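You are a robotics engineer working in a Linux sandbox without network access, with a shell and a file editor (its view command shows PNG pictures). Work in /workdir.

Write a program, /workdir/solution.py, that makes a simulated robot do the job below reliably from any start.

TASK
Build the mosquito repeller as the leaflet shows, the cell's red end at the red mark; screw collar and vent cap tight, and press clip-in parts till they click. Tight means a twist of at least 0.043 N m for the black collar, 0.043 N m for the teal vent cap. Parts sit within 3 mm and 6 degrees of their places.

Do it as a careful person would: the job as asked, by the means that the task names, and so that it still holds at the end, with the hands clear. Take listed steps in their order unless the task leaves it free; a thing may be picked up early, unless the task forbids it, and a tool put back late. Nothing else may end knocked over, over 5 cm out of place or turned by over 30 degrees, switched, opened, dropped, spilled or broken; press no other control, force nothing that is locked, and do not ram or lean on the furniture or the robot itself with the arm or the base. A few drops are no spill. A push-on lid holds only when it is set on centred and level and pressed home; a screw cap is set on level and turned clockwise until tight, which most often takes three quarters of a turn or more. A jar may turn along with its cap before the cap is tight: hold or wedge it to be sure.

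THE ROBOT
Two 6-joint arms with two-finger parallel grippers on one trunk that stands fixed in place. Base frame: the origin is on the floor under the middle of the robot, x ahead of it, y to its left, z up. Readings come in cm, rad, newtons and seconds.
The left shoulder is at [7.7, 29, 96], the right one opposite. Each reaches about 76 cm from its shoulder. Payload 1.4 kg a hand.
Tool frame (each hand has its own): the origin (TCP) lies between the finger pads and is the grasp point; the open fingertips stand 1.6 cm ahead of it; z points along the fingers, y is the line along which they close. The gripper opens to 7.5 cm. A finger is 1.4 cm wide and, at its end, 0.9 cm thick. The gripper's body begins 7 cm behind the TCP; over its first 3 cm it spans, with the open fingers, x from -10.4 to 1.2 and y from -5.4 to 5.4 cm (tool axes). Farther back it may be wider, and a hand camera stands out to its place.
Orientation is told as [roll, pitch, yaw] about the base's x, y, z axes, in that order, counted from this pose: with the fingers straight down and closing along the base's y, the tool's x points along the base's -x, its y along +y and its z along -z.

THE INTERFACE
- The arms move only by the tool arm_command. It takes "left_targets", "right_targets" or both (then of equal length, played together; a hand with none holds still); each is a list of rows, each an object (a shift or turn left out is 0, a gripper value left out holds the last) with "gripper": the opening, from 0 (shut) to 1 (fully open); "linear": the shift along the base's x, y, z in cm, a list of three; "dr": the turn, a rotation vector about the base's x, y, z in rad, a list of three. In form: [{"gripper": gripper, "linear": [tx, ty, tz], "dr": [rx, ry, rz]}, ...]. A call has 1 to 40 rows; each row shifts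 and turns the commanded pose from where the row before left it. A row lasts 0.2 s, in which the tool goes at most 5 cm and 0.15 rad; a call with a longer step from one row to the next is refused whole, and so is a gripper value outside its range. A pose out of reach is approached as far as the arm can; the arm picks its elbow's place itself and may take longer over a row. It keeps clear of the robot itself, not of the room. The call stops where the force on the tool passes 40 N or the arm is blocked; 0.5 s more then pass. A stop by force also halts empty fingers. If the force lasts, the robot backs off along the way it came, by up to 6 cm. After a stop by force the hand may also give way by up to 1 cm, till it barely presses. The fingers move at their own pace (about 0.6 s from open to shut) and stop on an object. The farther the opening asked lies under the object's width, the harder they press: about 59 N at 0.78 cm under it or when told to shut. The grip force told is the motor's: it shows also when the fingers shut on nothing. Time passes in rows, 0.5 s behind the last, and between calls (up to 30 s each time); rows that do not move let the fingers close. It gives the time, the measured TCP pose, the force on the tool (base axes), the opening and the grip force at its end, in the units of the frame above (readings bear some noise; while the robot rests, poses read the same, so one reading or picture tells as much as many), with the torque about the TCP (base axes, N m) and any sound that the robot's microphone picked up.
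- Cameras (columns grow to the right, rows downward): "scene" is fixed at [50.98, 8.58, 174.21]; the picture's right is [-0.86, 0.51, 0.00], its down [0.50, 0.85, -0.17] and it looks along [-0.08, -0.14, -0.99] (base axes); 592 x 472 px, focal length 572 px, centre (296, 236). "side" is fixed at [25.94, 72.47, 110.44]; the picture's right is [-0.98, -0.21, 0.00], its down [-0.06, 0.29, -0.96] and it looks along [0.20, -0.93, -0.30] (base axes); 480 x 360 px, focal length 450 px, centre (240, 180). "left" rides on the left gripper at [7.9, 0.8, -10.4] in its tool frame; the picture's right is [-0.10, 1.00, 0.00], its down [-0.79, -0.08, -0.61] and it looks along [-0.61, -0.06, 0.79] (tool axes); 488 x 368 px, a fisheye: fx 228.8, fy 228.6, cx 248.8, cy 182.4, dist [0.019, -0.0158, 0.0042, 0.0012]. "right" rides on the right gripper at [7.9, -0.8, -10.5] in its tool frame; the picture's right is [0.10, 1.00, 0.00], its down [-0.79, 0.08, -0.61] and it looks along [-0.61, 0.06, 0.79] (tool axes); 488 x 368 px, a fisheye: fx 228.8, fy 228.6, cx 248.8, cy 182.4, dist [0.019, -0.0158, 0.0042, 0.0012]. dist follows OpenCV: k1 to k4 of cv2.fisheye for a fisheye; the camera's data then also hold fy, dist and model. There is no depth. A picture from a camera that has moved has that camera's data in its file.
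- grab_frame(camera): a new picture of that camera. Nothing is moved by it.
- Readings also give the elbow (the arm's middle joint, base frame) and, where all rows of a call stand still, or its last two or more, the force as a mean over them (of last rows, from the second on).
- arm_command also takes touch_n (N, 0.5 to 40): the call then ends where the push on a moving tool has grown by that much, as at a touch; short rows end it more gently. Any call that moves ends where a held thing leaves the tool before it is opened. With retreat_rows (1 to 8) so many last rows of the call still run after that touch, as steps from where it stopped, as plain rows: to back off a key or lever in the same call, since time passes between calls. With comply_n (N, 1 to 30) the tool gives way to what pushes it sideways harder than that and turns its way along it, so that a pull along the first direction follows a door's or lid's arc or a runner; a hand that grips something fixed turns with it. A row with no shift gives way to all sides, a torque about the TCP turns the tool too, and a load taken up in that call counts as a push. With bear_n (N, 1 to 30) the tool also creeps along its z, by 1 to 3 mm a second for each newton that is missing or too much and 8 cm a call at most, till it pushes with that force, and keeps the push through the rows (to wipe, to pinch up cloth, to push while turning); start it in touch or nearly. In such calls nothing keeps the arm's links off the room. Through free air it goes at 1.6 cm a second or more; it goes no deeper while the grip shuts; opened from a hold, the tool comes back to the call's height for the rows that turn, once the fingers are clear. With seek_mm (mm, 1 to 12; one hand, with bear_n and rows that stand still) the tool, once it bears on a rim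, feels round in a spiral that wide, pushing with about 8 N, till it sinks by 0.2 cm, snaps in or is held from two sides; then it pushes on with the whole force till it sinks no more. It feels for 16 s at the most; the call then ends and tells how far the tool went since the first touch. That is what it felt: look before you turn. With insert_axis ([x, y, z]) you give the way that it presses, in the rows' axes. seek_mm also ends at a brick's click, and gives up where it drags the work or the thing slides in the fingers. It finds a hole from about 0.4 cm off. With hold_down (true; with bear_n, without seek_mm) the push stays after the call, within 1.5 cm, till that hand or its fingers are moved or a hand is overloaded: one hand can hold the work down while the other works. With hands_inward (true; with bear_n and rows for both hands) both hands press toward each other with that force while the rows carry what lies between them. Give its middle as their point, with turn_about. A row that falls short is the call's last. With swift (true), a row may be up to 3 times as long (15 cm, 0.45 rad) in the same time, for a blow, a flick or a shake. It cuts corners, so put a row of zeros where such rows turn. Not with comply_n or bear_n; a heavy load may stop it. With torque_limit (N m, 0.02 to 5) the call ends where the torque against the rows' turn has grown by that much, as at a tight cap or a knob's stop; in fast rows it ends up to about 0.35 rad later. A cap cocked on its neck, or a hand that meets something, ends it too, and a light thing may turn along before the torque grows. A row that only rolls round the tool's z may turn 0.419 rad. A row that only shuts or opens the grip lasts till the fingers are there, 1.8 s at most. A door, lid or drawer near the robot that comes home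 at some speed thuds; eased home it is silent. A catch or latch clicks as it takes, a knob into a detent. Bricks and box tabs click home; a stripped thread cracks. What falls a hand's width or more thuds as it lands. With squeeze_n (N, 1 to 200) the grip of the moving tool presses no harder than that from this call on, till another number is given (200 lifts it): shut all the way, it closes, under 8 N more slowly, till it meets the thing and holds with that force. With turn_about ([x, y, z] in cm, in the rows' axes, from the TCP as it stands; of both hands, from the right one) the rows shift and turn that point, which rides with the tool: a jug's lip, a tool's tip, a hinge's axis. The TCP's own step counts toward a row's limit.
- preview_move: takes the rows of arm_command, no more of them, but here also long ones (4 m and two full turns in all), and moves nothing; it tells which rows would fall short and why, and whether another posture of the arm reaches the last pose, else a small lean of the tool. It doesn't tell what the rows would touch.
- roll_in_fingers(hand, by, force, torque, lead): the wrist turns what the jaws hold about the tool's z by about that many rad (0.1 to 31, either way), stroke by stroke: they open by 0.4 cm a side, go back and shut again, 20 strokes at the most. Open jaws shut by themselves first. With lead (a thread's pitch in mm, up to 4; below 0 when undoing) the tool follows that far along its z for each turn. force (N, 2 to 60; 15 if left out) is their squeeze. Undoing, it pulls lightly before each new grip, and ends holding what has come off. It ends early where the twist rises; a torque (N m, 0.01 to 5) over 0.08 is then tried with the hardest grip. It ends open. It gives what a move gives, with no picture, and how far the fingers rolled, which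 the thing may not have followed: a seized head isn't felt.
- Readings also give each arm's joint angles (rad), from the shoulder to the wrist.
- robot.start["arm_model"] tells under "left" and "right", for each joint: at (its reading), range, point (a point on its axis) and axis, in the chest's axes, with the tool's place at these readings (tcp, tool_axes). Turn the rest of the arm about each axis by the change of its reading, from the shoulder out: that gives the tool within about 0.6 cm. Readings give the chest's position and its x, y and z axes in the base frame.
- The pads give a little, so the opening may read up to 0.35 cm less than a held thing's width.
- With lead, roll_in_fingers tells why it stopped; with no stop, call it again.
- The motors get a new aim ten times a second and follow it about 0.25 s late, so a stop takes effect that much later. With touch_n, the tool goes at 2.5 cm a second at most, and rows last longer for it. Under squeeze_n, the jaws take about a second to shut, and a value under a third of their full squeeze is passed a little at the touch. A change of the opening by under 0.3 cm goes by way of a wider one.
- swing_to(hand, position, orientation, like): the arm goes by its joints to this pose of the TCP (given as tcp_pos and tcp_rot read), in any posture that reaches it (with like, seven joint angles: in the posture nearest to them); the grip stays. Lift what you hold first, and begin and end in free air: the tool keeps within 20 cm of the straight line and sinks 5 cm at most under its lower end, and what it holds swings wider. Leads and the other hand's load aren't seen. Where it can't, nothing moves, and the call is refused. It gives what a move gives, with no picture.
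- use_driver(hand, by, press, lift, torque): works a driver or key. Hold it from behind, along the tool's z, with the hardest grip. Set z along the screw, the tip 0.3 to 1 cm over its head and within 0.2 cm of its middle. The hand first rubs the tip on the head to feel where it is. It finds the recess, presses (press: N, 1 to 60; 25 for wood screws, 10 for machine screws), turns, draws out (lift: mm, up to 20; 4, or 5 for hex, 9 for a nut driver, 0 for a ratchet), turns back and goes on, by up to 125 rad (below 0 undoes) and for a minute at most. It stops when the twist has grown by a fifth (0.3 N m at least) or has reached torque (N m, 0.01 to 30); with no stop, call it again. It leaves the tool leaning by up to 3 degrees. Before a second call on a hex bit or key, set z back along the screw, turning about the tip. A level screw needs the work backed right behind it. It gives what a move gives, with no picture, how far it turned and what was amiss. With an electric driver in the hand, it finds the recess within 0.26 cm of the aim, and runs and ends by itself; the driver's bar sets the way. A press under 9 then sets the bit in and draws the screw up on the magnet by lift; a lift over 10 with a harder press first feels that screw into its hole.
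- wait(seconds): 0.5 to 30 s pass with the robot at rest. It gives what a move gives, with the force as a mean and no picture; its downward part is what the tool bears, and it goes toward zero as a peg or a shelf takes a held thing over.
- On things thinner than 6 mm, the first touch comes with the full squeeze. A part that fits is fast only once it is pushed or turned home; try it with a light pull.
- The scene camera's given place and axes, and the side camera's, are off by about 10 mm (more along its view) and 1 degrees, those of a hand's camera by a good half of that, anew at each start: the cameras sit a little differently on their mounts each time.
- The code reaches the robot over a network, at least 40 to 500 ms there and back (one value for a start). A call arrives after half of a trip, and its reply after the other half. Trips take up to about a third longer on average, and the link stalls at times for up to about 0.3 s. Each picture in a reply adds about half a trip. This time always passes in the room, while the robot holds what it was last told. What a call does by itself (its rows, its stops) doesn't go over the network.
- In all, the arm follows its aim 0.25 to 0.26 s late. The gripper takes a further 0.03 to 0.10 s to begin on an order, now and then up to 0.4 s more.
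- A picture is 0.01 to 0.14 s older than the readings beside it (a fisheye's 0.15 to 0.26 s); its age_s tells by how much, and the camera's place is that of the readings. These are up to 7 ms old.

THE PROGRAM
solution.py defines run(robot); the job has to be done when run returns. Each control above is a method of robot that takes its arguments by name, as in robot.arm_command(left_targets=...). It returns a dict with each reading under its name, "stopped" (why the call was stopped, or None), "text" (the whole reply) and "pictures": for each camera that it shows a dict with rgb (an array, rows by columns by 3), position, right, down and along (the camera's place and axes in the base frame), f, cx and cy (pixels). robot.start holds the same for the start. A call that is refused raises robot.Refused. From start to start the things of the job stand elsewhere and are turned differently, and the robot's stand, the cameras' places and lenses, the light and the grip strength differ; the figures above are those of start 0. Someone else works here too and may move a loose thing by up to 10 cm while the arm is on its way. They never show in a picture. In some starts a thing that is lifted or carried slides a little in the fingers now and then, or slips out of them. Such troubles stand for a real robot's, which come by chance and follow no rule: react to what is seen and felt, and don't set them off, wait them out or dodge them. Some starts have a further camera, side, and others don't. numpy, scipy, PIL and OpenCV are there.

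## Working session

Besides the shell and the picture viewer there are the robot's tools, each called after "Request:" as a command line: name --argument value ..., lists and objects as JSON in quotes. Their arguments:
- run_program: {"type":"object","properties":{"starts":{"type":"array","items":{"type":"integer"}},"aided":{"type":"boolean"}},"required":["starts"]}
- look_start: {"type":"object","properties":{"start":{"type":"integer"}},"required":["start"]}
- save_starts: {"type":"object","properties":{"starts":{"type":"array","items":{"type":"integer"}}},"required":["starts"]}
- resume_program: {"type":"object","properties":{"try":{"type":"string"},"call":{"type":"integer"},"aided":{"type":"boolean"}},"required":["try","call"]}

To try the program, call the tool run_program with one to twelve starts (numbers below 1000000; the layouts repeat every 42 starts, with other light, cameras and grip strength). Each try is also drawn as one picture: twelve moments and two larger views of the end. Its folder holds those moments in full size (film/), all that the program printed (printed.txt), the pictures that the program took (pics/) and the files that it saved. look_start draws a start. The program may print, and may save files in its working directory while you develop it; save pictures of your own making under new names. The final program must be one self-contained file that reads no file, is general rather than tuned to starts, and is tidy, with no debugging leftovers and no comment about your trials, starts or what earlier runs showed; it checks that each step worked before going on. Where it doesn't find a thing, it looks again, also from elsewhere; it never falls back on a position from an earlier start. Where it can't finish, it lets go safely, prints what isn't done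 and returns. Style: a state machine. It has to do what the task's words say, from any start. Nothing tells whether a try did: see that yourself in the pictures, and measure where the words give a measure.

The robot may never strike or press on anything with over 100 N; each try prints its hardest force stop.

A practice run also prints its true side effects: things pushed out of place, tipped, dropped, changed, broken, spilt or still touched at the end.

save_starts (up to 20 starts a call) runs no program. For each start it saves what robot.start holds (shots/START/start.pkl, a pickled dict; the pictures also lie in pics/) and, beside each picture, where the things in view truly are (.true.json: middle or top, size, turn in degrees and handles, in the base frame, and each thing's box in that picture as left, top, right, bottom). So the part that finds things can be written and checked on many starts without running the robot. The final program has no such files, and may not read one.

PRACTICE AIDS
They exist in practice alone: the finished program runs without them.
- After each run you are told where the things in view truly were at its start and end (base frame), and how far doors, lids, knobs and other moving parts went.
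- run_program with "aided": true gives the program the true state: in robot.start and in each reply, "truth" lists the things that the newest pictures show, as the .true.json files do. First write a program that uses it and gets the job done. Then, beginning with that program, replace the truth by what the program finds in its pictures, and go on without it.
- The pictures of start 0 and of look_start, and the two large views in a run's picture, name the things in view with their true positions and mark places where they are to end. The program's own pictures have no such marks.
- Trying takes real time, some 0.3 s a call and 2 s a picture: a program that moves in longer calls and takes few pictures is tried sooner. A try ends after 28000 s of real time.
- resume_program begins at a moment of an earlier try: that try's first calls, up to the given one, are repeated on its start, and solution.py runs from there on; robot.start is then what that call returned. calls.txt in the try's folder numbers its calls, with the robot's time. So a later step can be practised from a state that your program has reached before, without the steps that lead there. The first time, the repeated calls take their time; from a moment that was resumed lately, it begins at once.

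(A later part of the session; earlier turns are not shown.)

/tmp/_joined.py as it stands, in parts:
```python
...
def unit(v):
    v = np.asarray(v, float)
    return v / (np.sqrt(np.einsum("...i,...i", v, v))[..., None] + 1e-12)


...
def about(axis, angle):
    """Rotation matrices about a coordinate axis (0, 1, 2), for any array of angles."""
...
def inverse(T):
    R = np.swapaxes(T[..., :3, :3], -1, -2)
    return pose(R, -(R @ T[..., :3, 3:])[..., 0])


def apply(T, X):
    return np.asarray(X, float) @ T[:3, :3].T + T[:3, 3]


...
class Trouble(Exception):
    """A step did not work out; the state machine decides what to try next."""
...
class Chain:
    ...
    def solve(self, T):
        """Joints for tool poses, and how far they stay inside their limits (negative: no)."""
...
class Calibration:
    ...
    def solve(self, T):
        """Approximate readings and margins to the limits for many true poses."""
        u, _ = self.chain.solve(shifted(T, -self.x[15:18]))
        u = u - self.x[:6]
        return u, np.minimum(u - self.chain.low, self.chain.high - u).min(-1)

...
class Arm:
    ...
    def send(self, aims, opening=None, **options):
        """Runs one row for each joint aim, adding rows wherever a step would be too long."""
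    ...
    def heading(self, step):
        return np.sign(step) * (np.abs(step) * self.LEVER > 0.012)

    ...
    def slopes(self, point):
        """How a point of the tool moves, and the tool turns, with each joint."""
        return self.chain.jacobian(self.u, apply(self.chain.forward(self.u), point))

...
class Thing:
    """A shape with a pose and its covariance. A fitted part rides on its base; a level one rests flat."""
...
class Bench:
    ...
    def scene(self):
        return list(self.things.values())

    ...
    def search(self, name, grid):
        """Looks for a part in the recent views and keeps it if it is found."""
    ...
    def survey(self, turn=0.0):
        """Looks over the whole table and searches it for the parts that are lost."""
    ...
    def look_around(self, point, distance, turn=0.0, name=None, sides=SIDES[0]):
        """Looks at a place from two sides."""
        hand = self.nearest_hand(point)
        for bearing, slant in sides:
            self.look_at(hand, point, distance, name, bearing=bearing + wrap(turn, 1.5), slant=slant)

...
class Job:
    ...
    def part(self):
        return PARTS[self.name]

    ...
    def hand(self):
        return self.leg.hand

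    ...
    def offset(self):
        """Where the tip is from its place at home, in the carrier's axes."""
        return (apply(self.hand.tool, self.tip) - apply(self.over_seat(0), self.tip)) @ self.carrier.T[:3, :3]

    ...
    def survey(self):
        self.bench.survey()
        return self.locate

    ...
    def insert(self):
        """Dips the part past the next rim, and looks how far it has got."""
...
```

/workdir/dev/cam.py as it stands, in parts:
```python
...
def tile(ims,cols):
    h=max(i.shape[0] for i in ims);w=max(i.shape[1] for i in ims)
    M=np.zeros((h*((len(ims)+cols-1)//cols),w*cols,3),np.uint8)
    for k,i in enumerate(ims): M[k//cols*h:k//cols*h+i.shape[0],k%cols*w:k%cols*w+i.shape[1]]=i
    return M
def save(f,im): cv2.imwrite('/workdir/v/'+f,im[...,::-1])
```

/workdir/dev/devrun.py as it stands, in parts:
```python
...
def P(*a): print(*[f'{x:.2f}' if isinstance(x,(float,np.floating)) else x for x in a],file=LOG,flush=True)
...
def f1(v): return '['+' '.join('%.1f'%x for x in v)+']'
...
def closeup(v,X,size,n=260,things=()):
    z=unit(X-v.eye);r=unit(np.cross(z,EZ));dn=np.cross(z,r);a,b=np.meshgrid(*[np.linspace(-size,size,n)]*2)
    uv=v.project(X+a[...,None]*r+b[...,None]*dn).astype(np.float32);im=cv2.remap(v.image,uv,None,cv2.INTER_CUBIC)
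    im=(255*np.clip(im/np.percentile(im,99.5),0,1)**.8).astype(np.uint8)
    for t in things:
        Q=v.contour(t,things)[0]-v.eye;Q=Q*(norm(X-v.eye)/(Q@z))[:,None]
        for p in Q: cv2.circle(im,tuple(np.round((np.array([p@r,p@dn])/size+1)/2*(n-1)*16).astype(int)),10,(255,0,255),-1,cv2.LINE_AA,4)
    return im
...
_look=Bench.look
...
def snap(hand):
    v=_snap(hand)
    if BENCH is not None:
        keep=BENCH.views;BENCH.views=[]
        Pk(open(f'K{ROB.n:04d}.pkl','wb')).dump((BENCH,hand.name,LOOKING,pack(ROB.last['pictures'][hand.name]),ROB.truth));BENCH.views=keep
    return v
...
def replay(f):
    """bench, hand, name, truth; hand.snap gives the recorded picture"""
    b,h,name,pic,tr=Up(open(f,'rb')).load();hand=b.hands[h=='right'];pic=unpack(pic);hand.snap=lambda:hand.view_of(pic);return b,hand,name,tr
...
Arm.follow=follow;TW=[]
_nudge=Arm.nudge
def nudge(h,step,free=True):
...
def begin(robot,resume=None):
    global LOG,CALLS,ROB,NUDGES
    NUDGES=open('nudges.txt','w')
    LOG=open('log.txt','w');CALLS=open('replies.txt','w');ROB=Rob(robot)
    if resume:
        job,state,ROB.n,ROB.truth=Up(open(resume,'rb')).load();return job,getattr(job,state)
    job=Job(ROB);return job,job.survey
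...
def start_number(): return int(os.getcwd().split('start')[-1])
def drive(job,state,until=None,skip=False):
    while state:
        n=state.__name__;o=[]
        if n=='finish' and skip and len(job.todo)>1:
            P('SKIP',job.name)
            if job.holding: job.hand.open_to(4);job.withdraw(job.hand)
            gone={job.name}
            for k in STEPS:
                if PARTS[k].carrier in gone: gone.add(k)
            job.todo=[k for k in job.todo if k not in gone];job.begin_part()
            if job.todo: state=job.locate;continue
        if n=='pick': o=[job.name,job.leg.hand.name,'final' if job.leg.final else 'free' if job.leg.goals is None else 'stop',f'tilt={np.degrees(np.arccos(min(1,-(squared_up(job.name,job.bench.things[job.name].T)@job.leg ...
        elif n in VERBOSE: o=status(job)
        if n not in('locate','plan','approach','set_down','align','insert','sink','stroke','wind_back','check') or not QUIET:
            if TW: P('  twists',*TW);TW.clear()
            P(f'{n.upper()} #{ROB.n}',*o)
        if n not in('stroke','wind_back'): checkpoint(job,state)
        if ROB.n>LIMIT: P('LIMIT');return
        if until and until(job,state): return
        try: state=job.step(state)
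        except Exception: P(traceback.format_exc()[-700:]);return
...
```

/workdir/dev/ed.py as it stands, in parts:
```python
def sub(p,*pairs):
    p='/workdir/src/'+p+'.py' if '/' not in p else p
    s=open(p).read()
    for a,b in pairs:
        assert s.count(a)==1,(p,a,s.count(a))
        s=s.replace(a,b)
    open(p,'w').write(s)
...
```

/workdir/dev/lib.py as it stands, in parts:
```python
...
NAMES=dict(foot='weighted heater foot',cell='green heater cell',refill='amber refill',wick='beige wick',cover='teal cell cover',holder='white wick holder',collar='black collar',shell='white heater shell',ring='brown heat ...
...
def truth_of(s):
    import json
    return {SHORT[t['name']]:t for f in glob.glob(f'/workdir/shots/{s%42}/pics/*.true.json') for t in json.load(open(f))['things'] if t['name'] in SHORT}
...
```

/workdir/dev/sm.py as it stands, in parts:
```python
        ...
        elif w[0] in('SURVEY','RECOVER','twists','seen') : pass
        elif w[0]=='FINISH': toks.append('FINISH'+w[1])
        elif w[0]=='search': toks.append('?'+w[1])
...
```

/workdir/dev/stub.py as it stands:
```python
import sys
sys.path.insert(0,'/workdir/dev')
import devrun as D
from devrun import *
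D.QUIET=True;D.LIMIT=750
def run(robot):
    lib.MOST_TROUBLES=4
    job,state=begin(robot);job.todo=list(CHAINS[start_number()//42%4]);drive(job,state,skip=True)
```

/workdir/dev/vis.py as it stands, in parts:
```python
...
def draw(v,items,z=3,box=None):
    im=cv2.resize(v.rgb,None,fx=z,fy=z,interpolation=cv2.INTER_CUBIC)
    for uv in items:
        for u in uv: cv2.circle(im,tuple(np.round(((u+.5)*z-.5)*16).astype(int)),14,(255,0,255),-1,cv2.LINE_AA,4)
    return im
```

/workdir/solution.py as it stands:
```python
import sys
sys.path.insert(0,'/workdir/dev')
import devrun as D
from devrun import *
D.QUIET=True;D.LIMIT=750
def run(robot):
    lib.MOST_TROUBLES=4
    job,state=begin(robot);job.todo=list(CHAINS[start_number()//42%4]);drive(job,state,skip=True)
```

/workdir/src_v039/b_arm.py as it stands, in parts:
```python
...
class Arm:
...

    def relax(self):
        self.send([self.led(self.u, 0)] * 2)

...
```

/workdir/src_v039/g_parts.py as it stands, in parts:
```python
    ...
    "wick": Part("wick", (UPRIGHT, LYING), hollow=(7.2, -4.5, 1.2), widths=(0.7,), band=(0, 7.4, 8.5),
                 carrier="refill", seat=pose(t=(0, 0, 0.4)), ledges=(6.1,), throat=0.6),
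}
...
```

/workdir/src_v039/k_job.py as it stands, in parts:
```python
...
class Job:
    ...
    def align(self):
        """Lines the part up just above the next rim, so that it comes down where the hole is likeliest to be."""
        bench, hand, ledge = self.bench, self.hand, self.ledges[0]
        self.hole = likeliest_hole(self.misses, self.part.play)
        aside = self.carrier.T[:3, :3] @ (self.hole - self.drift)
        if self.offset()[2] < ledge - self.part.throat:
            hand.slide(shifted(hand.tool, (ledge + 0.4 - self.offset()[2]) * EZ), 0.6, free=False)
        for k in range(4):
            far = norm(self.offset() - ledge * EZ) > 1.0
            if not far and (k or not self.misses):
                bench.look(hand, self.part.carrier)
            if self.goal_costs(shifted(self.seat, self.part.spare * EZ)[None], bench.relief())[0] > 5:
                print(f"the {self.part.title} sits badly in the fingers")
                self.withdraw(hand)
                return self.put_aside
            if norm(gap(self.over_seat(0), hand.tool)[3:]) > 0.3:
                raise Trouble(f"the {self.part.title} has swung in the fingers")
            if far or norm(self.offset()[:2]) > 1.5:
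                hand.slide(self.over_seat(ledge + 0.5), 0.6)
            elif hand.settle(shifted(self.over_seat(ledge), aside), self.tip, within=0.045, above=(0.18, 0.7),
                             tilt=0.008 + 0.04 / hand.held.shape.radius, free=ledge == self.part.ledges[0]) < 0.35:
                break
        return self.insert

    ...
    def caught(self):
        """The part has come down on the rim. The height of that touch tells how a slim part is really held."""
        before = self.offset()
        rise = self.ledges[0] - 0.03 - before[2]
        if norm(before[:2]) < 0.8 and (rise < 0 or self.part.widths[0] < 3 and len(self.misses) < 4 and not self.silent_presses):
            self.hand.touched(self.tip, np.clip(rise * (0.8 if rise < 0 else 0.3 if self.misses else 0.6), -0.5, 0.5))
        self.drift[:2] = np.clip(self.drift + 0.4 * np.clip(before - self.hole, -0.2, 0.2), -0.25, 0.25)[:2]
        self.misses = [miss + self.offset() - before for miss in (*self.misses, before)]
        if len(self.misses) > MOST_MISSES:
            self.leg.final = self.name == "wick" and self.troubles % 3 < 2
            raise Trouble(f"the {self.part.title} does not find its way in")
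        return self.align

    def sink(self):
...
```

Request:
run_program --starts '[631,647,663]' --aided true

```text
start 631: the program ran to its end; ended at 604 s after 306 calls; force stops 0; side effects: none; picture: runs/040_start631/film.png
truly, at the start (base frame, cm): weighted heater foot middle [34.1, 18.2, 76.6], turned 111.0 degrees; green heater cell middle [44.8, -23.5, 77.1], turned -90.0 degrees; amber refill middle [27.5, 4.6, 77.7], turned -18.0 degrees; beige wick middle [46.0, -17.0, 79.4], turned -90.0 degrees; teal cell cover middle [37.3, -33.5, 75.9], turned 108.0 degrees; white wick holder middle [48.9, 10.0, 75.7], turned -8.0 degrees; black collar middle [30.5, -13.5, 77.5], turned 90.0 degrees; white heater shell middle [46.8, -9.7, 80.1], turned -165.0 degrees; brown heating ring middle [38.8, -10.7, 77.1], turned -90.0 degrees; teal vent cap middle [37.2, -0.6, 77.6], turned -147.0 degrees; orange button cap middle [43.1, 5.8, 75.8], turned 127.0 degrees; green lamp lens middle [46.5, -30.8, 75.8], turned 176.0 degrees; grey parts pad middle [38.8, -12.5, 75.7], turned -90.0 degrees; mosquito repeller leaflet middle [61.5, -3.0, 88.3], turned -90.0 degrees
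truly, at the end (base frame, cm): weighted heater foot middle [34.1, 18.1, 76.6], turned 112.0 degrees; green heater cell middle [44.8, -23.5, 77.1], turned -90.0 degrees; amber refill middle [35.3, 14.8, 79.7], turned 111.0 degrees; beige wick middle [46.0, -17.0, 79.4], turned -90.0 degrees; teal cell cover middle [37.3, -33.5, 75.9], turned 108.0 degrees; white wick holder middle [48.9, 10.0, 75.7], turned -8.0 degrees; black collar middle [30.5, -13.5, 77.5], turned 90.0 degrees; white heater shell middle [35.4, 14.8, 81.1], turned -69.0 degrees; brown heating ring middle [35.4, 14.8, 84.9], turned 112.0 degrees; teal vent cap middle [35.4, 14.8, 85.4], turned -50.0 degrees; orange button cap middle [43.1, 5.8, 75.8], turned 127.0 degrees; green lamp lens middle [46.5, -30.8, 75.8], turned 176.0 degrees; grey parts pad middle [38.8, -12.5, 75.7], turned -90.0 degrees

start 647: the program ran to its end; ended at 778 s after 339 calls; force stops 0; side effects: none; picture: runs/040_start647/film.png
truly, at the start (base frame, cm): weighted heater foot middle [53.7, 16.1, 76.6], turned -84.0 degrees; green heater cell middle [54.8, -23.5, 77.1], turned -90.0 degrees; amber refill middle [40.4, 16.8, 77.7], turned 61.0 degrees; beige wick middle [56.0, -17.0, 79.4], turned -90.0 degrees; teal cell cover middle [50.9, -35.9, 75.9], turned 14.0 degrees; white wick holder middle [37.2, 10.5, 75.7], turned 26.0 degrees; black collar middle [41.7, -15.1, 77.5], turned 50.0 degrees; white heater shell middle [40.8, -0.7, 80.1], turned 86.0 degrees; brown heating ring middle [48.8, -10.7, 77.1], turned -90.0 degrees; teal vent cap middle [55.1, -10.4, 77.6], turned 117.0 degrees; orange button cap middle [41.3, -10.7, 76.6], turned -90.0 degrees; green lamp lens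 middle [41.6, -34.3, 75.8], turned 84.0 degrees; grey parts pad middle [48.8, -12.5, 75.7], turned -90.0 degrees
truly, at the end (base frame, cm): weighted heater foot middle [49.0, 21.8, 76.6], turned -85.0 degrees; green heater cell middle [54.8, -23.5, 77.1], turned -90.0 degrees; amber refill middle [48.7, 25.4, 79.7], turned 95.0 degrees; beige wick middle [56.0, -17.0, 79.4], turned -90.0 degrees; teal cell cover middle [50.9, -35.9, 75.9], turned 14.0 degrees; white wick holder middle [37.2, 10.5, 75.7], turned 26.0 degrees; black collar middle [41.7, -15.1, 77.5], turned 50.0 degrees; white heater shell middle [48.7, 25.4, 81.1], turned 94.0 degrees; brown heating ring middle [48.7, 25.4, 84.9], turned -85.0 degrees; teal vent cap middle [48.7, 25.4, 85.4], turned 177.0 degrees; orange button cap middle [41.3, -10.7, 76.6], turned -90.0 degrees; green lamp lens middle [41.6, -34.3, 75.8], turned 84.0 degrees; grey parts pad middle [48.8, -12.5, 75.7], turned -90.0 degrees

start 663: the program ran to its end; ended at 835 s after 413 calls; force stops 0; side effects: none; picture: runs/040_start663/film.png
truly, at the start (base frame, cm): weighted heater foot middle [45.8, 13.8, 76.6], turned 151.0 degrees; green heater cell middle [54.8, -28.5, 77.1], turned -90.0 degrees; amber refill middle [56.0, -15.7, 79.1], turned -90.0 degrees; beige wick middle [56.0, -22.0, 79.4], turned -90.0 degrees; teal cell cover middle [56.9, -37.5, 75.9], turned 115.0 degrees; white wick holder middle [57.7, 7.9, 75.7], turned 110.0 degrees; black collar middle [48.1, -36.6, 76.1], turned 33.0 degrees; white heater shell middle [56.0, -7.7, 80.1], turned -90.0 degrees; brown heating ring middle [55.6, -1.5, 76.1], turned 125.0 degrees; teal vent cap middle [41.9, -10.0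, 77.6], turned -152.0 degrees; orange button cap middle [41.3, -15.7, 76.6], turned -90.0 degrees; green lamp lens middle [36.7, -19.1, 75.8], turned 132.0 degrees; grey parts pad middle [48.8, -17.5, 75.7], turned -90.0 degrees
truly, at the end (base frame, cm): weighted heater foot middle [43.1, 20.4, 76.6], turned 152.0 degrees; green heater cell middle [54.8, -28.5, 77.1], turned -90.0 degrees; amber refill middle [46.2, 18.6, 79.7], turned 152.0 degrees; beige wick middle [56.0, -22.0, 79.4], turned -90.0 degrees; teal cell cover middle [56.9, -37.5, 75.9], turned 115.0 degrees; white wick holder middle [57.7, 7.9, 75.7], turned 110.0 degrees; black collar middle [48.1, -36.6, 76.1], turned 33.0 degrees; white heater shell middle [46.3, 18.6, 81.1], turned 152.0 degrees; brown heating ring middle [46.3, 18.6, 84.9], turned 153.0 degrees; teal vent cap middle [46.3, 18.6, 85.4], turned 68.0 degrees; orange button cap middle [41.3, -15.7, 76.6], turned -90.0 degrees; green lamp lens middle [36.7, -19.1, 75.8], turned 132.0 degrees; grey parts pad middle [48.8, -17.5, 75.7], turned -90.0 degrees
```

```bash
cd /workdir; cat /tmp/mon.txt | cut -c1-90; python3 dev/sm.py 039; python3 dev/sm.py 040; grep -h -A3 twists runs/039_*/log.txt runs/040*/log.txt | cut -c1-220 | grep -E 'twists|seen'
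```

```text
nohup: failed to run command 'setsid': No such file or directory
== 598 L10
slide_foot | refill#53: rs lF R | holder#141: lF C P +snap R | collar#190: rs lF <collar sits badly in fingers> aside lF screw R | wick#347: rF40 C*15 <wick does not find its way in> C*15 <wick does not find its way in> C*10 <LIMIT>
== 608 L20
refill#33: rF R | holder#79: lF C*3 +snap R | collar#146: rF screw R | wick#250: rF C*5 R FINISH#345
== 618 L30
?lens | refill#32: lF R | holder#73: lF C*3 +snap R | collar#126: lF C screw R | wick#224: lF30 R FINISH#265
== 631 L1
?button | refill#44: lF C R | shell#108: rs ?shell lF P +snap R | ring#186: lF +snap R | cap#233: lF +pop screw R H +snap FINISH#305
== 647 L17
slide_foot | refill#52: lF R ?shell | shell#105: lF P +snap R | ring#152: rs lF C +snap,pop R H +snap | cap#233: rs lF +pop screw R H +snap FINISH#338
== 663 L33
?holder slide_foot | refill#58: rs lF R | shell#157: rs lF P +snap R | ring#241: rs30 lF +snap R | cap#331: lF +pop screw R H +snap FINISH#412
  twists 1.4:0.08 0.5:0.03 1.5:0.07 1.4:0.06 1.1:0.06 1.4:0.07 1.3:0.11 1.1:0.05 1.4:0.05 0.4:0.04 0.4:0.13 0.4:0.11 0.1:STOP 0.0:STOP
  seen collar 2 0.90 rise -0.02 -3.62 -0.02 z6.3-8.5 t0 y-137
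  twists 1.5:0.04 0.5:0.05 1.5:0.08 1.5:0.05 0.9:0.05 1.5:0.05 1.5:0.04 0.9:0.09 1.5:0.06 0.7:0.05 0.4:0.12 0.4:0.22 0.3:STOP
  seen collar 2 0.94 rise 0.02 -3.62 -0.09 z6.3-8.5 t0 y-42
  twists 1.4:0.06 0.8:0.09 1.4:0.06 1.3:0.10 1.0:0.09 1.4:0.05 1.3:0.07 1.0:0.09 1.4:0.05 0.4:0.02 0.4:0.08 0.4:0.08 0.4:0.10 0.3:0.17 0.0:STOP
  seen collar 2 0.93 rise -0.01 -3.50 -0.10 z6.3-8.5 t0 y0
  twists 1.4:0.08 0.5:0.04 1.4:0.08 1.3:0.02 1.1:0.07 1.4:0.08 1.1:0.07 0.4:0.09 0.2:STOP 0.0:STOP
  twists 1.4:0.06 1.4:0.03 1.0:0.04 1.4:0.03 1.4:0.04 1.0:0.03 0.8:0.05 0.4:0.10 0.4:0.12 0.1:STOP 0.0:STOP
  twists 1.5:0.06 0.5:0.06 1.5:0.05 1.5:0.05 0.8:0.04 1.5:0.09 1.5:0.09 0.4:0.10 0.3:STOP 0.0:STOP
```

```bash
cd /workdir; head -c 1500 runs/040_start663/calls.txt; echo; cat > dev/t52.py <<'E'
import re,sys,glob,collections
for d in sorted(glob.glob(f'/workdir/runs/{sys.argv[1]}*')):
    t0=0;acc=collections.Counter();cnt=collections.Counter();prev=''
    for l in open(d+'/replies.txt'):
        m=re.search(r'clock: ([\d.]+)',l)
        if not m: continue
        k=l.split(' | ')[0].split()[1];t=float(m.group(1));key=('after pic ' if prev=='grab_frame' else '')+k
        acc[key]+=t-t0;cnt[key]+=1;t0=t;prev=k
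    print(d[-8:],round(t0),{k:(cnt[k],round(v)) for k,v in acc.items()})
E
python3 dev/t52.py 040;python3 dev/t52.py 039; head -3 runs/040_start663/replies.txt | cut -c1-300
```

```text
1 7.0 s arm_command
2 11.1 s arm_command
3 12.1 s wait
4 12.2 s grab_frame
5 16.0 s arm_command
6 17.1 s wait
7 17.2 s grab_frame
8 21.9 s arm_command
9 23.0 s wait
10 23.1 s grab_frame
11 25.8 s arm_command
12 26.9 s wait
13 27.0 s grab_frame
14 30.1 s arm_command
15 35.7 s arm_command
16 36.8 s wait
17 36.9 s grab_frame
18 40.3 s arm_command
19 41.4 s wait
20 41.5 s grab_frame
21 45.7 s arm_command
22 46.8 s wait
23 46.9 s grab_frame
24 49.7 s arm_command
25 50.8 s wait
26 50.9 s grab_frame
27 67.5 s arm_command
28 68.6 s wait
29 68.7 s grab_frame
30 70.8 s arm_command
31 71.8 s wait
32 71.9 s grab_frame
33 74.6 s arm_command
34 76.8 s arm_command
35 78.3 s arm_command
36 82.5 s arm_command
37 83.5 s arm_command
38 85.0 s arm_command
39 86.9 s arm_command
40 92.1 s arm_command
41 93.2 s wait
42 93.2 s grab_frame
43 97.4 s arm_command
44 98.5 s wait
45 98.6 s grab_frame
46 103.5 s arm_command
47 107.5 s arm_command
48 108.6 s wait
49 108.7 s grab_frame
50 113.5 s arm_command
51 114.6 s wait
52 114.7 s grab_frame
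53 119.0 s arm_command
54 120.1 s wait
55 120.2 s grab_frame
56 128.0 s arm_command
57 129.1 s wait
58 129.2 s grab_frame
59 134.8 s arm_command
60 135.8 s wait
61 135.9 s grab_frame
62 138.2 s arm_command
63 139.3 s wait
64 139.4 s grab_frame
65 142.2 s arm_command
66 144.4 s arm_command
67 146.6 s arm_command
68 148.2 s arm_command
69 150.2 s arm_command
70 156.2 s arm_command
71 157.3 s wait
72 157.4 s grab_frame
73 159.3 s arm_command
74 161.2 s arm_command
75 16
1 | arm_command | {} | clock: 7.0 | left_tcp_pos: [28.82, 44.14, 96.72] | left_tcp_rot: [0.01, -0.007, 0.548] | left_ft_force: [2.8, 1.4, 0.2] | left_ft_torque: [0.04, 0.04, 0.0] | left_gripper_width: 7.5 | left_grasp_force: 0.0 | right_tcp_pos: [23.32, -49.47, 101.82] | right_tcp_rot: [-0.007, 0.00
2 | arm_command | {} | clock: 11.1 | left_tcp_pos: [28.82, 44.12, 96.71] | left_tcp_rot: [0.01, -0.005, 0.548] | left_ft_force: [1.3, 0.8, 0.9] | left_ft_torque: [0.01, 0.07, 0.0] | left_gripper_width: 7.5 | left_grasp_force: 0.0 | right_tcp_pos: [42.63, -25.18, 95.08] | right_tcp_rot: [0.007, -0.08
3 | wait | {'seconds': 0.5} | clock: 12.1 | left_tcp_pos: [28.82, 44.12, 96.71] | left_tcp_rot: [0.01, -0.005, 0.548] | left_ft_force: [0.6, 1.0, 0.1] | left_mean force: [1.63, 0.92, 0.81] | left_ft_torque: [0.02, 0.05, 0.0] | left_gripper_width: 7.5 | left_grasp_force: 0.1 | right_tcp_pos: [42.64, Traceback (most recent call last):
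  File "/workdir/dev/t52.py", line 7, in <module>
    k=l.split(' | ')[0].split()[1];t=float(m.group(1));key=('after pic ' if prev=='grab_frame' else '')+k
      ~~~~~~~~~~~~~~~~~~~~~~~~~^^^
IndexError: list index out of range
Traceback (most recent call last):
  File "/workdir/dev/t52.py", line 7, in <module>
    k=l.split(' | ')[0].split()[1];t=float(m.group(1));key=('after pic ' if prev=='grab_frame' else '')+k
      ~~~~~~~~~~~~~~~~~~~~~~~~~^^^
IndexError: list index out of range
```

```bash
cd /workdir; grep -A32 'PICK #.* wick' runs/039_start598/log.txt | cut -c1-130; grep -A8 'PICK #.* wick' runs/039_start608/log.txt | cut -c1-130
```

```text
PICK #347 wick right final tilt=40 12.97
CAUGHT #371 [2.0 2.3 64.3] r0.8/0.9 err [1.1 -0.2 2.7] t1 -3.39 0.26 z8.5-17.0 t0 y-12
CAUGHT #387 [1.4 -2.5 61.1] r0.9/1.0 err [-2.9 0.1 -0.5] t1 -3.67 -0.52 z8.5-17.0 t1 y-12
CAUGHT #396 [-2.3 -0.9 60.6] r0.8/0.9 err [-3.4 0.3 -1.0] t1 -3.95 -0.29 z8.5-17.0 t1 y-12
CAUGHT #405 [-0.1 0.1 60.7] r0.9/0.9 err [-3.1 -0.3 -0.9] t2 -3.73 -0.11 z8.5-17.0 t1 y-12
CAUGHT #414 [0.8 0.2 60.8] r0.9/0.9 err [-3.6 -0.3 -0.8] t1 -3.74 -0.21 z8.5-17.0 t1 y-12
CAUGHT #430 [1.8 3.6 59.8] r0.8/0.9 err [-3.8 -0.0 -0.8] t2 -3.72 -0.01 z8.4-16.9 t2 y-12
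CAUGHT #439 [4.5 -1.3 60.5] r0.8/1.0 err [-4.2 -0.5 -1.1] t0 -3.45 -0.34 z8.5-17.0 t1 y-13
CAUGHT #451 [-1.9 -0.6 60.4] r0.8/1.0 err [-4.2 -0.1 -1.1] t1 -4.06 -0.38 z8.5-17.0 t2 y-13
CAUGHT #460 [-1.4 -0.0 60.5] r0.9/1.0 err [-4.3 -0.6 -1.0] t1 -4.05 -0.28 z8.5-17.0 t2 y-13
CAUGHT #468 [-0.7 -1.3 60.5] r0.8/0.9 err [-4.3 -0.5 -1.0] t1 -3.96 -0.39 z8.5-17.0 t1 y-13
CAUGHT #473 [-1.3 0.2 60.7] r0.8/1.0 err [-3.9 0.1 -0.9] t1 -3.95 -0.29 z8.5-17.0 t2 y-13
CAUGHT #479 [0.7 -1.3 60.5] r0.8/1.0 err [-4.5 -0.7 -1.0] t1 -3.86 -0.40 z8.5-17.0 t2 y-13
CAUGHT #488 [2.1 1.4 57.8] r0.8/1.0 err [-4.4 -0.4 -0.7] t1 -3.74 -0.21 z8.2-16.7 t2 y-13
CAUGHT #504 [-1.6 -1.4 60.4] r0.8/1.0 err [-3.9 -0.2 -1.1] t1 -3.96 -0.39 z8.5-17.0 t1 y-13
CAUGHT #509 [-1.6 -1.1 60.2] r0.9/1.0 err [-4.6 -0.1 -1.3] t2 -3.96 -0.39 z8.5-17.0 t1 y-13
the wick does not find its way in
RECOVER #509
CAUGHT #526 [-0.5 1.3 60.5] r0.7/1.0 err [-4.4 -0.3 -1.0] t1 -3.94 -0.19 z8.5-17.0 t1 y-13
CAUGHT #533 [0.8 -0.5 60.4] r0.9/1.0 err [-4.0 -0.2 -1.1] t1 -3.75 -0.31 z8.5-17.0 t1 y-13
CAUGHT #539 [1.8 2.5 58.1] r0.9/1.0 err [-3.4 -0.1 -0.4] t1 -3.62 -0.02 z8.3-16.8 t1 y-13
CAUGHT #548 [-0.5 -0.7 61.2] r0.9/0.9 err [-1.7 -0.5 -0.3] t1 -3.74 -0.21 z8.5-17.0 t1 y-13
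CAUGHT #557 [0.5 0.0 60.6] r0.9/0.9 err [-3.6 -0.7 -1.0] t1 -3.74 -0.21 z8.5-17.0 t1 y-13
CAUGHT #566 [-1.3 1.1 60.8] r0.8/1.0 err [-2.5 -0.6 -0.7] t1 -3.93 -0.09 z8.5-17.0 t1 y-13
CAUGHT #574 [-0.7 -1.2 60.6] r0.8/1.0 err [-2.9 -0.5 -0.9] t1 -3.85 -0.30 z8.5-17.0 t1 y-13
CAUGHT #579 [1.7 1.3 58.1] r0.8/1.0 err [-3.5 -0.9 -0.4] t1 -3.73 -0.11 z8.2-16.7 t1 y-14
CAUGHT #585 [2.7 3.3 60.4] r0.9/1.0 err [-2.7 -0.2 -0.1] t1 -3.51 0.07 z8.5-17.0 t1 y-13
CAUGHT #601 [-0.2 -1.2 60.7] r0.8/1.0 err [-3.1 -0.5 -0.8] t1 -3.75 -0.31 z8.5-17.0 t1 y-14
CAUGHT #610 [-1.8 0.4 60.8] r0.8/1.0 err [-3.0 -0.3 -0.7] t1 -3.94 -0.19 z8.5-17.0 t1 y-14
CAUGHT #619 [-0.6 -0.8 60.5] r0.8/0.9 err [-3.7 -0.4 -1.0] t1 -3.85 -0.30 z8.5-17.0 t1 y-13
CAUGHT #628 [2.0 1.4 57.9] r0.8/1.0 err [-3.0 -0.4 -0.6] t1 -3.63 -0.12 z8.2-16.7 t2 y-14
CAUGHT #637 [3.4 1.1 57.4] r0.9/1.0 err [-3.3 -0.8 -0.1] t1 -3.53 -0.13 z8.2-16.7 t2 y-14
CAUGHT #654 [5.0 -3.0 60.4] r0.8/1.0 err [-3.8 -1.1 -1.1] t1 -3.37 -0.45 z8.5-17.0 t1 y-14
PICK #250 wick right final tilt=10 2.44
CAUGHT #276 [2.2 -3.7 59.1] r0.8/0.9 err [0.1 0.1 0.4] t3 -3.73 0.17 z8.2-16.7 t0 y-91
CAUGHT #289 [0.9 -0.9 59.7] r0.8/1.1 err [1.0 -0.1 0.9] t3 -3.57 -0.22 z8.2-16.7 t0 y-91
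CAUGHT #302 [-1.1 -1.4 62.7] r0.8/0.9 err [1.3 1.0 0.9] t4 -3.48 -0.26 z8.5-17.0 t1 y-92
CAUGHT #311 [-3.1 2.8 65.6] r0.8/0.9 err [-0.0 0.7 0.7] t4 -3.49 -0.04 z8.8-17.3 t4 y-92
CAUGHT #323 [1.4 0.8 55.4] r0.9/1.0 err [-0.8 0.7 -3.4] t0 -3.81 -0.01 z8.2-16.7 t1 y-92
RELEASE #333 [0.1 2.4 -1.8] r0.9/0.5 err [-0.6 0.0 -2.6] t2 -3.62 -0.09 z2.5-11.0 t2 y-92
  seen wick 2 1.03 rise -0.08 -3.62 -0.09 z2.4-10.9 t2 y-93
FINISH #345
```

```bash
cd /workdir/dev; export OMP_NUM_THREADS=1; cat t48.py; sed -i 's/if not m: continue/if not m or " | " not in l or not l[0].isdigit(): continue/' t52.py; python3 t52.py 040; python3 t52.py 039
```

```text
"""replay looks and draw: t48.py RUN:K,K ... -> v/a.png"""
import sys;sys.path.insert(0,'/workdir/dev')
from devrun import *
import devrun as D
ims=[]
for a in sys.argv[1:]:
    run,ks=a.split(':')
    for k in ks.split(','):
        f=min(glob.glob(f'/workdir/runs/{run}/K*.pkl'),key=lambda f:abs(int(f[-8:-4])-int(k)));b,h,name,tr=replay(f);v=h.snap()
        v.T=D._look(b,h,name).T;t=Thing(h.held.name,v.T@inverse(h.mount)@h.held.T) if h.held else b.things[name];scene=b.scene+[t]*bool(h.held)
        m=adjust([v],[t],[],scene,[2])[t.name];c=colour_match(t,[v],scene);print(run,f[-8:-4],t.name,'edges',m,'colour %.2f'%(c[0]/c[1]),'rating %.2f'%(h.held or t).rating)
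        s=min(t.shape.radius,4)+.6;X,uv,n,kind=v.contour(t,scene);off,w=v.find_edges(uv,n,kind,2,t.shape.colour)
        im=closeup(v,t.middle,s,240);z=unit(t.middle-v.eye);r=unit(np.cross(z,EZ));dn=np.cross(z,r);Q=X-v.eye;Q=Q*(norm(t.middle-v.eye)/(Q@z))[:,None];im2=im.copy()
        for p,g in zip(Q,w*np.exp(-off**2)): cv2.circle(im2,tuple(np.round((np.array([p@r,p@dn])/s+1)/2*239*16).astype(int)),24,(255,0,255) if g>.4 else (255,255,0),-1,cv2.LINE_AA,4)
        ims+=[im,im2]
save('a.png',tile(ims,4))Traceback (most recent call last):
  File "/workdir/dev/t52.py", line 7, in <module>
    k=l.split(' | ')[0].split()[1];t=float(m.group(1));key=('after pic ' if prev=='grab_frame' else '')+k
      ~~~~~~~~~~~~~~~~~~~~~~~~~^^^
IndexError: list index out of range
Traceback (most recent call last):
  File "/workdir/dev/t52.py", line 7, in <module>
    k=l.split(' | ')[0].split()[1];t=float(m.group(1));key=('after pic ' if prev=='grab_frame' else '')+k
      ~~~~~~~~~~~~~~~~~~~~~~~~~^^^
IndexError: list index out of range
```

```bash
cd /workdir/dev; export OMP_NUM_THREADS=1; sed -i "s/k=l.split(' | ')\[0\].split()\[1\]/k=l.split(' | ')[1]/" t52.py; python3 t52.py 040; python3 t52.py 039; cat > t53.py <<'E'
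"""replay a look, draw all contours: t53.py RUN:K,K"""
import sys;sys.path.insert(0,'/workdir/dev')
from devrun import *
import devrun as D
ims=[]
for a in sys.argv[1:]:
    run,ks=a.split(':')
    for k in ks.split(','):
        f=min(glob.glob(f'/workdir/runs/{run}/K*.pkl'),key=lambda f:abs(int(f[-8:-4])-int(k)));b,h,name,tr=replay(f);v=h.snap()
        v.T=D._look(b,h,name).T;scene=b.scene+([Thing(h.held.name,v.T@inverse(h.mount)@h.held.T)] if h.held else [])
        ims.append(draw(v,[t for t in scene if t.name!='trunk'],1.3,gain=1.3))
        if h.held:
            X=scene[-1].T[:3,3];ims.append(np.hstack([closeup(v,X,2.2,317),closeup(v,X,2.2,317,scene)]))
save('a.png',tile(ims,2))
E
python3 t53.py 039_start598:371,460
```

```text
start631 604 {'arm_command': (182, 537), 'wait': (61, 65), 'swing_to': (2, 2)}
start647 778 {'arm_command': (209, 682), 'wait': (64, 94), 'swing_to': (2, 2)}
start663 835 {'arm_command': (243, 741), 'wait': (84, 92), 'swing_to': (2, 2)}
start598 1484 {'arm_command': (509, 1334), 'wait': (121, 148), 'swing_to': (2, 2)}
start608 786 {'arm_command': (222, 701), 'wait': (62, 84), 'swing_to': (1, 1)}
start618 633 {'arm_command': (168, 561), 'wait': (49, 71), 'swing_to': (1, 1)}
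```

View /workdir/v/a.png

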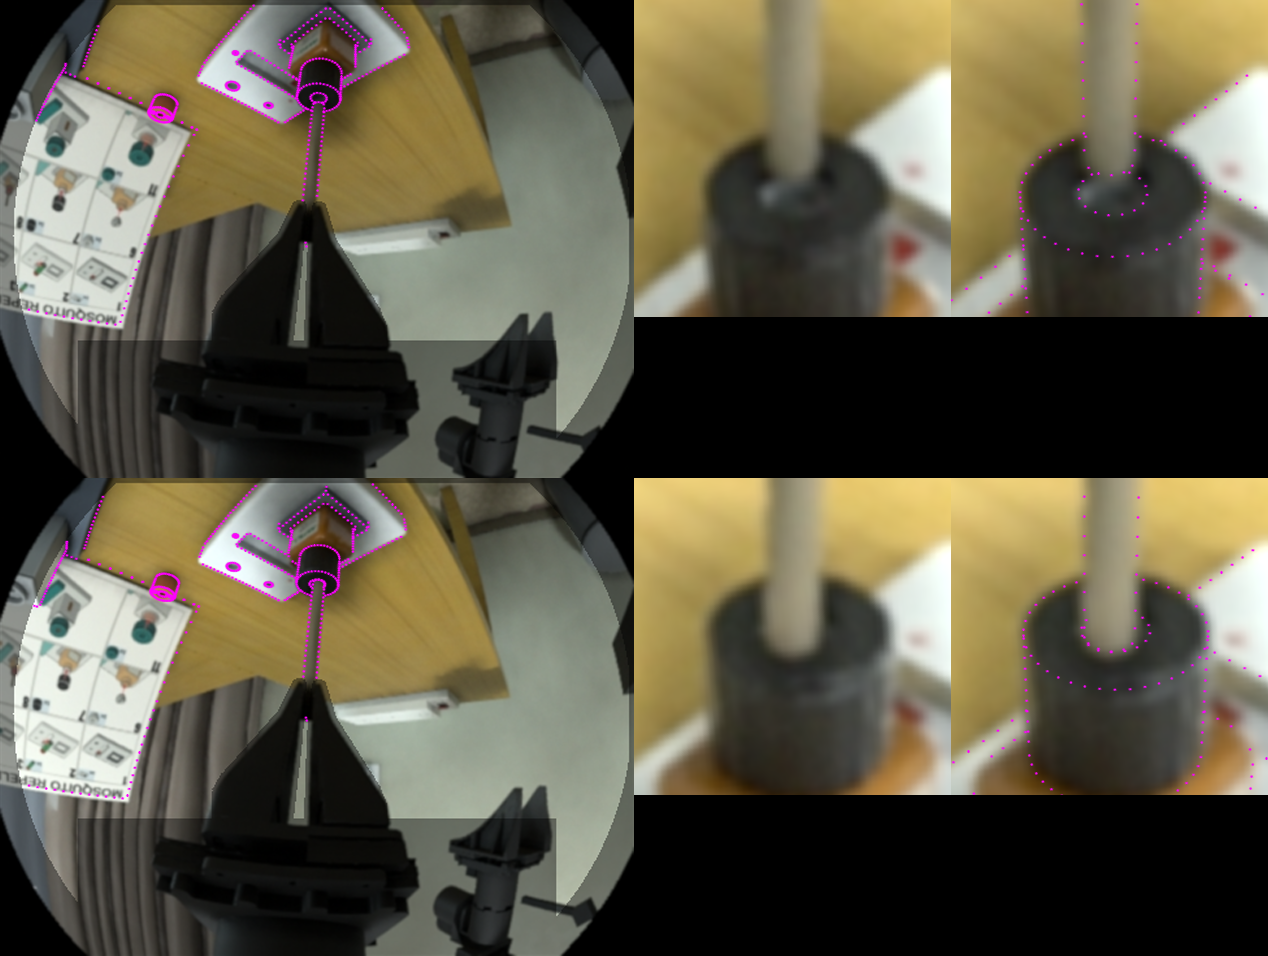

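```bash
cd /workdir/dev; cat > _e.py <<'E'
from ed import *
sub('b_arm',('''    def relax(self):''','''    def rub(self, point):
        """Slides a point of the tool to and fro under a light load, with a pull that adapts to the friction. True if it sinks in."""
        start, pull, joints = apply(self.tool, point), 0.6, [1, 3, 4]
        for k in range(8):
            here, J, step = apply(self.tool, point), self.slopes(point)[:3], np.zeros(6)
            way = (start - here + (0.15 + 0.02 * k) * about(2, 2.6 * k)[:, 0]) * [1, 1, 0]
            step[joints] = np.linalg.solve(J[:, joints], way - 0.1 * EZ)
            aim = self.led(self.u + step, self.heading(step)) + (pull * unit(way) - 1.5 * EZ) @ J / 100 / self.STIFFNESS
            self.send([self.aim + share * (aim - self.aim) for share in (0.5, 0.8, 1, 1)])
            there = apply(self.tool, point)
            if there[2] < start[2] - 0.2:
                return True
            pull = np.clip(pull + 1.5 * (norm(way) - (there - here) @ unit(way)), 0, 2.5)
        return False

    def relax(self):'''))
sub('k_job',('''            raise Trouble(f"the {self.part.title} does not find its way in")
        return self.align
''','''            raise Trouble(f"the {self.part.title} does not find its way in")
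        return self.insert if norm(before[:2]) < 0.5 and self.hand.rub(self.tip) else self.align
'''),('''        for k in range(4):
            far = norm(self.offset() - ledge * EZ) > 1.0
            if not far and (k or not self.misses):
''','''        for k in range(4):
            far = norm(self.offset() - ledge * EZ) > 1.0
            if not far and (k or not self.misses):
'''))
sub('g_parts',('ledges=(6.1,), throat=0.6','ledges=(6.1,), play=(0.1, 0.1), throat=0.6'))
sub('/workdir/dev/devrun.py',('''_nudge=Arm.nudge''','''_rub=Arm.rub
def rub(h,point):
    p0=apply(h.tool,point);tr=[];send=h.send
    def s(*a,**k): send(*a,**k);tr.append(f1((apply(h.tool,point)-p0)*10).replace(' ',','))
    h.send=s
    try: r=_rub(h,point)
    finally: del h.send
    P('  rub',int(r),len(tr),*tr);return r
Arm.rub=rub
_nudge=Arm.nudge'''),("if ROB.n>LIMIT:","if ROB.clock>LIMIT:"))
sub('/workdir/dev/sm.py',("elif w[0]=='FINISH'","elif w[0]=='rub': toks[-1]+=('~' if w[1]=='0' else '^')\n        elif w[0]=='FINISH'"))
E
python3 _e.py; cat /workdir/src/c_shapes.py | sed -n 125,182p; cat t40.py; cat t37.py
```

```text
        return hidden


FOOT_TOP, SOCKET_X, BAY_X, LAMP_X, SHELL_TOP = 2.42, -3.56, 2.25, 5.855, 6.83
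PAD_HALF, PAD_TOP = np.array([11.2, 14.5]), 1.4


def pad_shape():
    """The pad is colder in colour than the wood around it, and lighter on top than at its sides."""
    shape = Shape(SLATE, 0.6).box((*-PAD_HALF, 0), (*PAD_HALF, PAD_TOP))
    rim = shape.edges[shape.edges[:, 5] == 0]
    rim[:, 14], rim[:, 15] = 0, COLD
    top = rim[rim[:, 2] > 1]
    top[:, 15] = LIGHT
    shape.edges = np.vstack([rim, top])
    return shape


def plug_shape(colour, head, stem, neck, top, rounding=0.0):
    return Shape(colour, 0.15).drum(head, neck, top, rounding).drum(stem, 0, neck, rounding, ends=(True, False))


def with_pins(shape, length, places):
    for x, y in places:
        shape.box((x - 0.14, y - 0.14, 0), (x + 0.14, y + 0.14, length), 0.1)
    return shape


SHAPES = {
    "trunk": Shape(BLACK, 20).box((-12, -44, 81), (17, 44, 86.5)),
    "leaflet": Shape(WHITE, 1.5).box((0, -21.5, -0.1), (33, 21.5, 0)),
    "pad": pad_shape(),
    "foot": Shape(WHITE, 0.4).box((-7.6, -5, 0), (7.6, 5, FOOT_TOP), 0.4)
    .box((SOCKET_X - 2.44, -2.13, FOOT_TOP - 0.2), (SOCKET_X + 2.44, 2.13, 3.2), colour=UNKNOWN)
    .patch((SOCKET_X, 0, 3.2), (1.86, 0, 0), (0, 1.57, 0), MARK)
    .patch((BAY_X, 0, FOOT_TOP), (0.96, 0, 0), (0, 3.31, 0), DARK)
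    .hole(0.19, FOOT_TOP, BAY_X, 3.91).hole(0.19, FOOT_TOP, BAY_X, -3.91)
    .hole(0.385, FOOT_TOP, LAMP_X, 2).hole(0.59, FOOT_TOP, LAMP_X, -2),
    "cell": Shape(GREEN, 0.25).drum(0.9, 0, 5.2, ends=(True, False))
    .drum(0.9, 5.2, 6.4, ends=(False, True), colour=RED).hole(0.8, 0, up=-1, kind=None),
    "cover": with_pins(Shape(TEAL, 0.3).box((-1.35, -4.4, 0.55), (1.35, 4.4, 1.9), 0.2)
                       .patch((0, 0, 0.55), (0, 4.15, 0), (1.08, 0, 0), DARK, TEAL), 0.55, [(0, -3.91), (0, 3.91)]),
    "lens": plug_shape(LIME, 0.62, 0.35, 0.62, 1.6, 0.1),
    "button": plug_shape(AMBER, 0.87, 0.56, 0.62, 1.6, 0.12),
    "refill": Shape(AMBER, 0.25).box((-1.8, -1.5, 0), (1.8, 1.5, 4.26), 0.46).drum(0.9, 4.2, 5.4).hole(0.567, 5.4)
    .patch((0, -1.5, 2.75), (1.2, 0, 0), (0, 0, 0.95), colour=WHITE).patch((0, 1.5, 2.75), (-1.2, 0, 0), (0, 0, 0.95), colour=WHITE),
    "holder": plug_shape(WHITE, 0.83, 0.54, 0.6, 1.4).hole(0.335, 1.4).hole(0.335, 0, up=-1),
    "collar": Shape(BLACK, 0.2).drum(1.29, 0, 2.2).hole(0.48, 2.2, kind=MARK).hole(1.0, 0, up=-1, kind=MARK),
    "wick": Shape(BEIGE, 0.3).drum(0.35, 0, 8.5),
    "shell": Shape(WHITE, 0.3).box((-2.8, -2.5, 0), (2.8, 2.5, SHELL_TOP), 0.12).drum(1.98, 6.8, 7.4)
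    .patch((0, -2.5, 2.7), (0.45, 0, 0), (0, 0, 1.2), colour=AMBER).patch((0, 2.5, 2.7), (-0.45, 0, 0), (0, 0, 1.2), colour=AMBER)
    .hole(1.69, 7.4, kind=MARK).patch((0, 0, 0), (0, 2.2, 0), (2.5, 0, 0), DARK),
    "ring": with_pins(Shape(BROWN, 0.2).drum(1.42, 0.42, 2.2).hole(0.53, 2.2).hole(0.53, 0.42, up=-1)
                      .patch((1.05, 0, 2.2), (0.3, 0, 0), (0, 0.2, 0), COLD)
                      .patch((-1.05, 0, 2.2), (0.3, 0, 0), (0, 0.2, 0), COLD), 0.42, [(-1, 0), (1, 0)]),
    "cap": Shape(TEAL, 0.25).drum(2.44, 0, 2.4).hole(0.64, 2.4, kind=MARK).hole(2.05, 0, up=-1),
}
"""all inspect searches of small parts in old runs: candidates vs truth"""
from t37 import *
import re
rows=[]
for run in sys.argv[1:]:
    log=open(f'/workdir/runs/{run}/log.txt').read()
    ks=sorted(int(f[-8:-4]) for f in glob.glob(f'/workdir/runs/{run}/K*.pkl'))
    for m in re.finditer(r'PICK #(\d+) (\w+)',log):
        k,n=int(m[1]),m[2];two=[x for x in ks if x<=k][-2:]
        b,tr=views_of(run,two)
        if n not in tr: continue
        ref='foot' if 'foot' in tr and 'foot' in b.things else 'pad'
        if ref not in tr: continue
        p=np.array(tr[n]['centre'])-tr[ref]['centre']+b.things[ref].middle
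        cands=[]
        _run=Search.run
        def run_(s,g):
            r=_run(s,g);cands.extend(r);return r
        Search.run=run_
        t=D._search(b,n,table_grid(p[:2]-2,p[:2]+2,.3));Search.run=_run
        if not t: print(run,k,n,'none');continue
        cands.sort(key=lambda t:-t.rating);tilt=lambda t:np.degrees(np.arccos(np.clip(t.T[2,2],-1,1)))
        other=next((c for c in cands if angle_between(c.T[:3,2],t.T[:3,2])>.3 and not(n=='wick' and angle_between(c.T[:3,2],-t.T[:3,2])<.3)),None)
        bad=abs(tilt(t)-tr[n]['tilt'])>10
        if bad or t.rating<.8 or other and other.rating>t.rating-.2:
            print(run,k,n,'BAD' if bad else 'ok ','true t%d z%.1f'%(tr[n]['tilt'],tr[n]['foot_top_z'][0]-75),'best %.2f t%.0f'%(t.rating,tilt(t)),other and 'other %.2f t%.0f'%(other.rating,tilt(other)),two,flush=True)
"""t37.py name RUN:K1,K2 ... : replays looks, searches, close-ups"""
import sys;sys.path.insert(0,'/workdir/dev')
from devrun import *
import devrun as D
def views_of(run,ks):
    vs=[]
    for k in ks:
        fs=glob.glob(f'/workdir/runs/{run}/K*.pkl');f=min(fs,key=lambda f:abs(int(f[-8:-4])-int(k)))
        b,h,name,tr=replay(f);v=D._look(b,h,None);vs.append(v)
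    b.views=vs;return b,tr
if __name__=='__main__':
    ims=[];n=sys.argv[1]
    for a in sys.argv[2:]:
        run,ks=a.split(':');b,tr=views_of(run,ks.split(','))
        p=np.array(tr[n]['centre'])-tr['pad']['centre']+b.pad.middle
        t=D._search(b,n,table_grid(p[:2]-2,p[:2]+2,.3));print(a,t.rating,np.degrees(np.arctan2(t.T[1,0],t.T[0,0])),np.degrees(np.arccos(t.T[2,2])),tr[n]['yaw'],tr[n]['tilt'])
        for v in b.views:
            ims+=[closeup(v,t.middle,t.shape.radius+.7,220),closeup(v,t.middle,t.shape.radius+.7,220,[t])]
    save('a.png',tile(ims,4))
```

```bash
cd /workdir/dev; cat > t54.py <<'E'
from lib import *
for s in range(42):
    tr=truth_of(s);p=np.array(tr['pad']['centre']);o=[]
    for n,t in tr.items():
        if n in('pad','foot'): continue
        usual=90 if n=='cell' else 0;z0=t['foot_top_z'][0]-75
        if abs(t['tilt']-usual)>4: d=np.array(t['centre'])-p;o.append(f"{n} t{t['tilt']} ({d[0]:.1f},{d[1]:.1f}) z{z0:.1f}-{t['foot_top_z'][1]-75:.1f}")
    miss=[n for n in NAMES if n not in tr]
    if o or miss: print(s,'x%.0f'%p[0],'; '.join(o),'MISSING '+' '.join(miss) if miss else '')
E
python3 t54.py; ls ../shots | tr '\n' ' '
```

```text
2 x39 holder t68 (-12.7,7.6) z-0.2-1.8; cap t24 (-3.8,16.0) z0.0-4.1 
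3 x54 lens t68 (-13.2,-11.1) z-0.4-1.6 
4 x49 cap t22 (-1.8,16.1) z-0.1-4.2 
5 x44 refill t90 (0.9,20.8) z0.0-3.0; cover t35 (-11.4,-13.0) z-0.4-2.7; collar t90 (8.6,-17.5) z-0.4-3.0 
6 x39 cap t28 (8.8,15.5) z-0.2-4.7 
7 x44 cover t12 (-12.5,-13.5) z-0.2-3.4 
8 x39 lens t5 (-7.5,-14.9) z0.7-2.4 
9 x44 ring t33 (-8.8,15.9) z-0.7-3.3; cap t26 (-0.9,15.8) z-0.4-4.7; button t180 (5.3,17.8) z0.0-1.6 
11 x39 button t64 (2.1,16.6) z-0.5-2.1 
13 x44 refill t90 (2.9,18.3) z0.0-3.0 
14 x49 holder t90 (-13.3,8.6) z-0.3-2.0 
15 x49 refill t90 (-2.2,19.8) z0.0-3.0; button t90 (-6.8,16.9) z-0.4-2.1; lens t180 (-7.3,-17.5) z0.0-1.6 
18 x44 holder t68 (-7.1,16.0) z-0.5-2.0 
19 x34 ring t90 (-13.4,2.7) z0.0-2.8 
21 x44 collar t90 (-14.1,-9.9) z-0.5-3.1 
23 x44 shell t22 (7.8,15.9) z0.0-9.6 
24 x44 cover t180 (-10.8,-18.4) z0.0-1.9; cap t24 (0.3,15.9) z-0.3-4.5 
25 x49 shell t90 (10.6,19.6) z0.0-7.4; lens t7 (-11.7,-9.4) z0.6-2.4 
26 x44 ring t90 (-13.2,1.9) z0.0-2.8 
27 x49 cover t35 (-9.2,-15.7) z-0.4-2.7 
29 x49 cover t6 (-1.9,-18.7) z-0.1-2.8 
31 x34 lens t180 (-15.1,-12.3) z0.0-1.6 
32 x49 collar t90 (-14.4,-3.2) z-0.4-3.0; cap t30 (-12.1,3.2) z-0.5-5.0; button t180 (-4.4,18.9) z0.0-1.6; lens t90 (-13.1,-12.4) z-0.1-1.4 
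34 x34 cover t42 (-12.0,-17.3) z-0.4-2.8 
35 x44 collar t34 (3.4,-16.1) z-0.1-3.5 
37 x44 refill t90 (-2.0,19.8) z0.0-3.0 
40 x49 cover t37 (0.6,-18.2) z-0.4-2.7; collar t90 (-14.8,-7.9) z-0.5-3.1 
0 1 10 11 12 13 14 15 16 17 18 19 2 20 21 22 23 24 25 26 27 28 29 3 30 31 32 33 34 35 36 37 38 39 4 40 41 42 43 44 45 46 47 5 6 7 8 9 
```

```bash
cd /workdir; cp dev/stub.py dev/stub_chain.py; cat > dev/stub_collect.py <<'E'
import sys
sys.path.insert(0,'/workdir/dev')
import devrun as D
from devrun import *
D.QUIET=True
def run(robot):
    job,state=begin(robot);b=job.bench;b.survey();tr=truth_of(start_number());pad=np.array(tr['pad']['centre']);rec={'survey':D.ROB.n}
    odd=[n for n in STEPS if abs(tr[n]['tilt']-90*(n=='cell'))>4]
    extra=[n for n in np.roll(['ring','button','lens','holder','collar'],start_number()) if n not in odd]
    for n in (odd+extra)[:max(3,len(odd))]:
        p=np.array(tr[n]['centre'])-pad+b.pad.middle;n0=D.ROB.n
        for k,sides in enumerate(SIDES):
            try: b.look_around(p,14+SHAPES[n].radius if k else 19,0,sides=sides)
            except Trouble as e: P(e)
        rec[str(n)]=(n0,D.ROB.n)
    json.dump(rec,open('rec.json','w'))
E
cp dev/stub_collect.py solution.py; python3 -c "
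import sys;sys.path.insert(0,'dev')
import solution"
```

```text
(no output)
```

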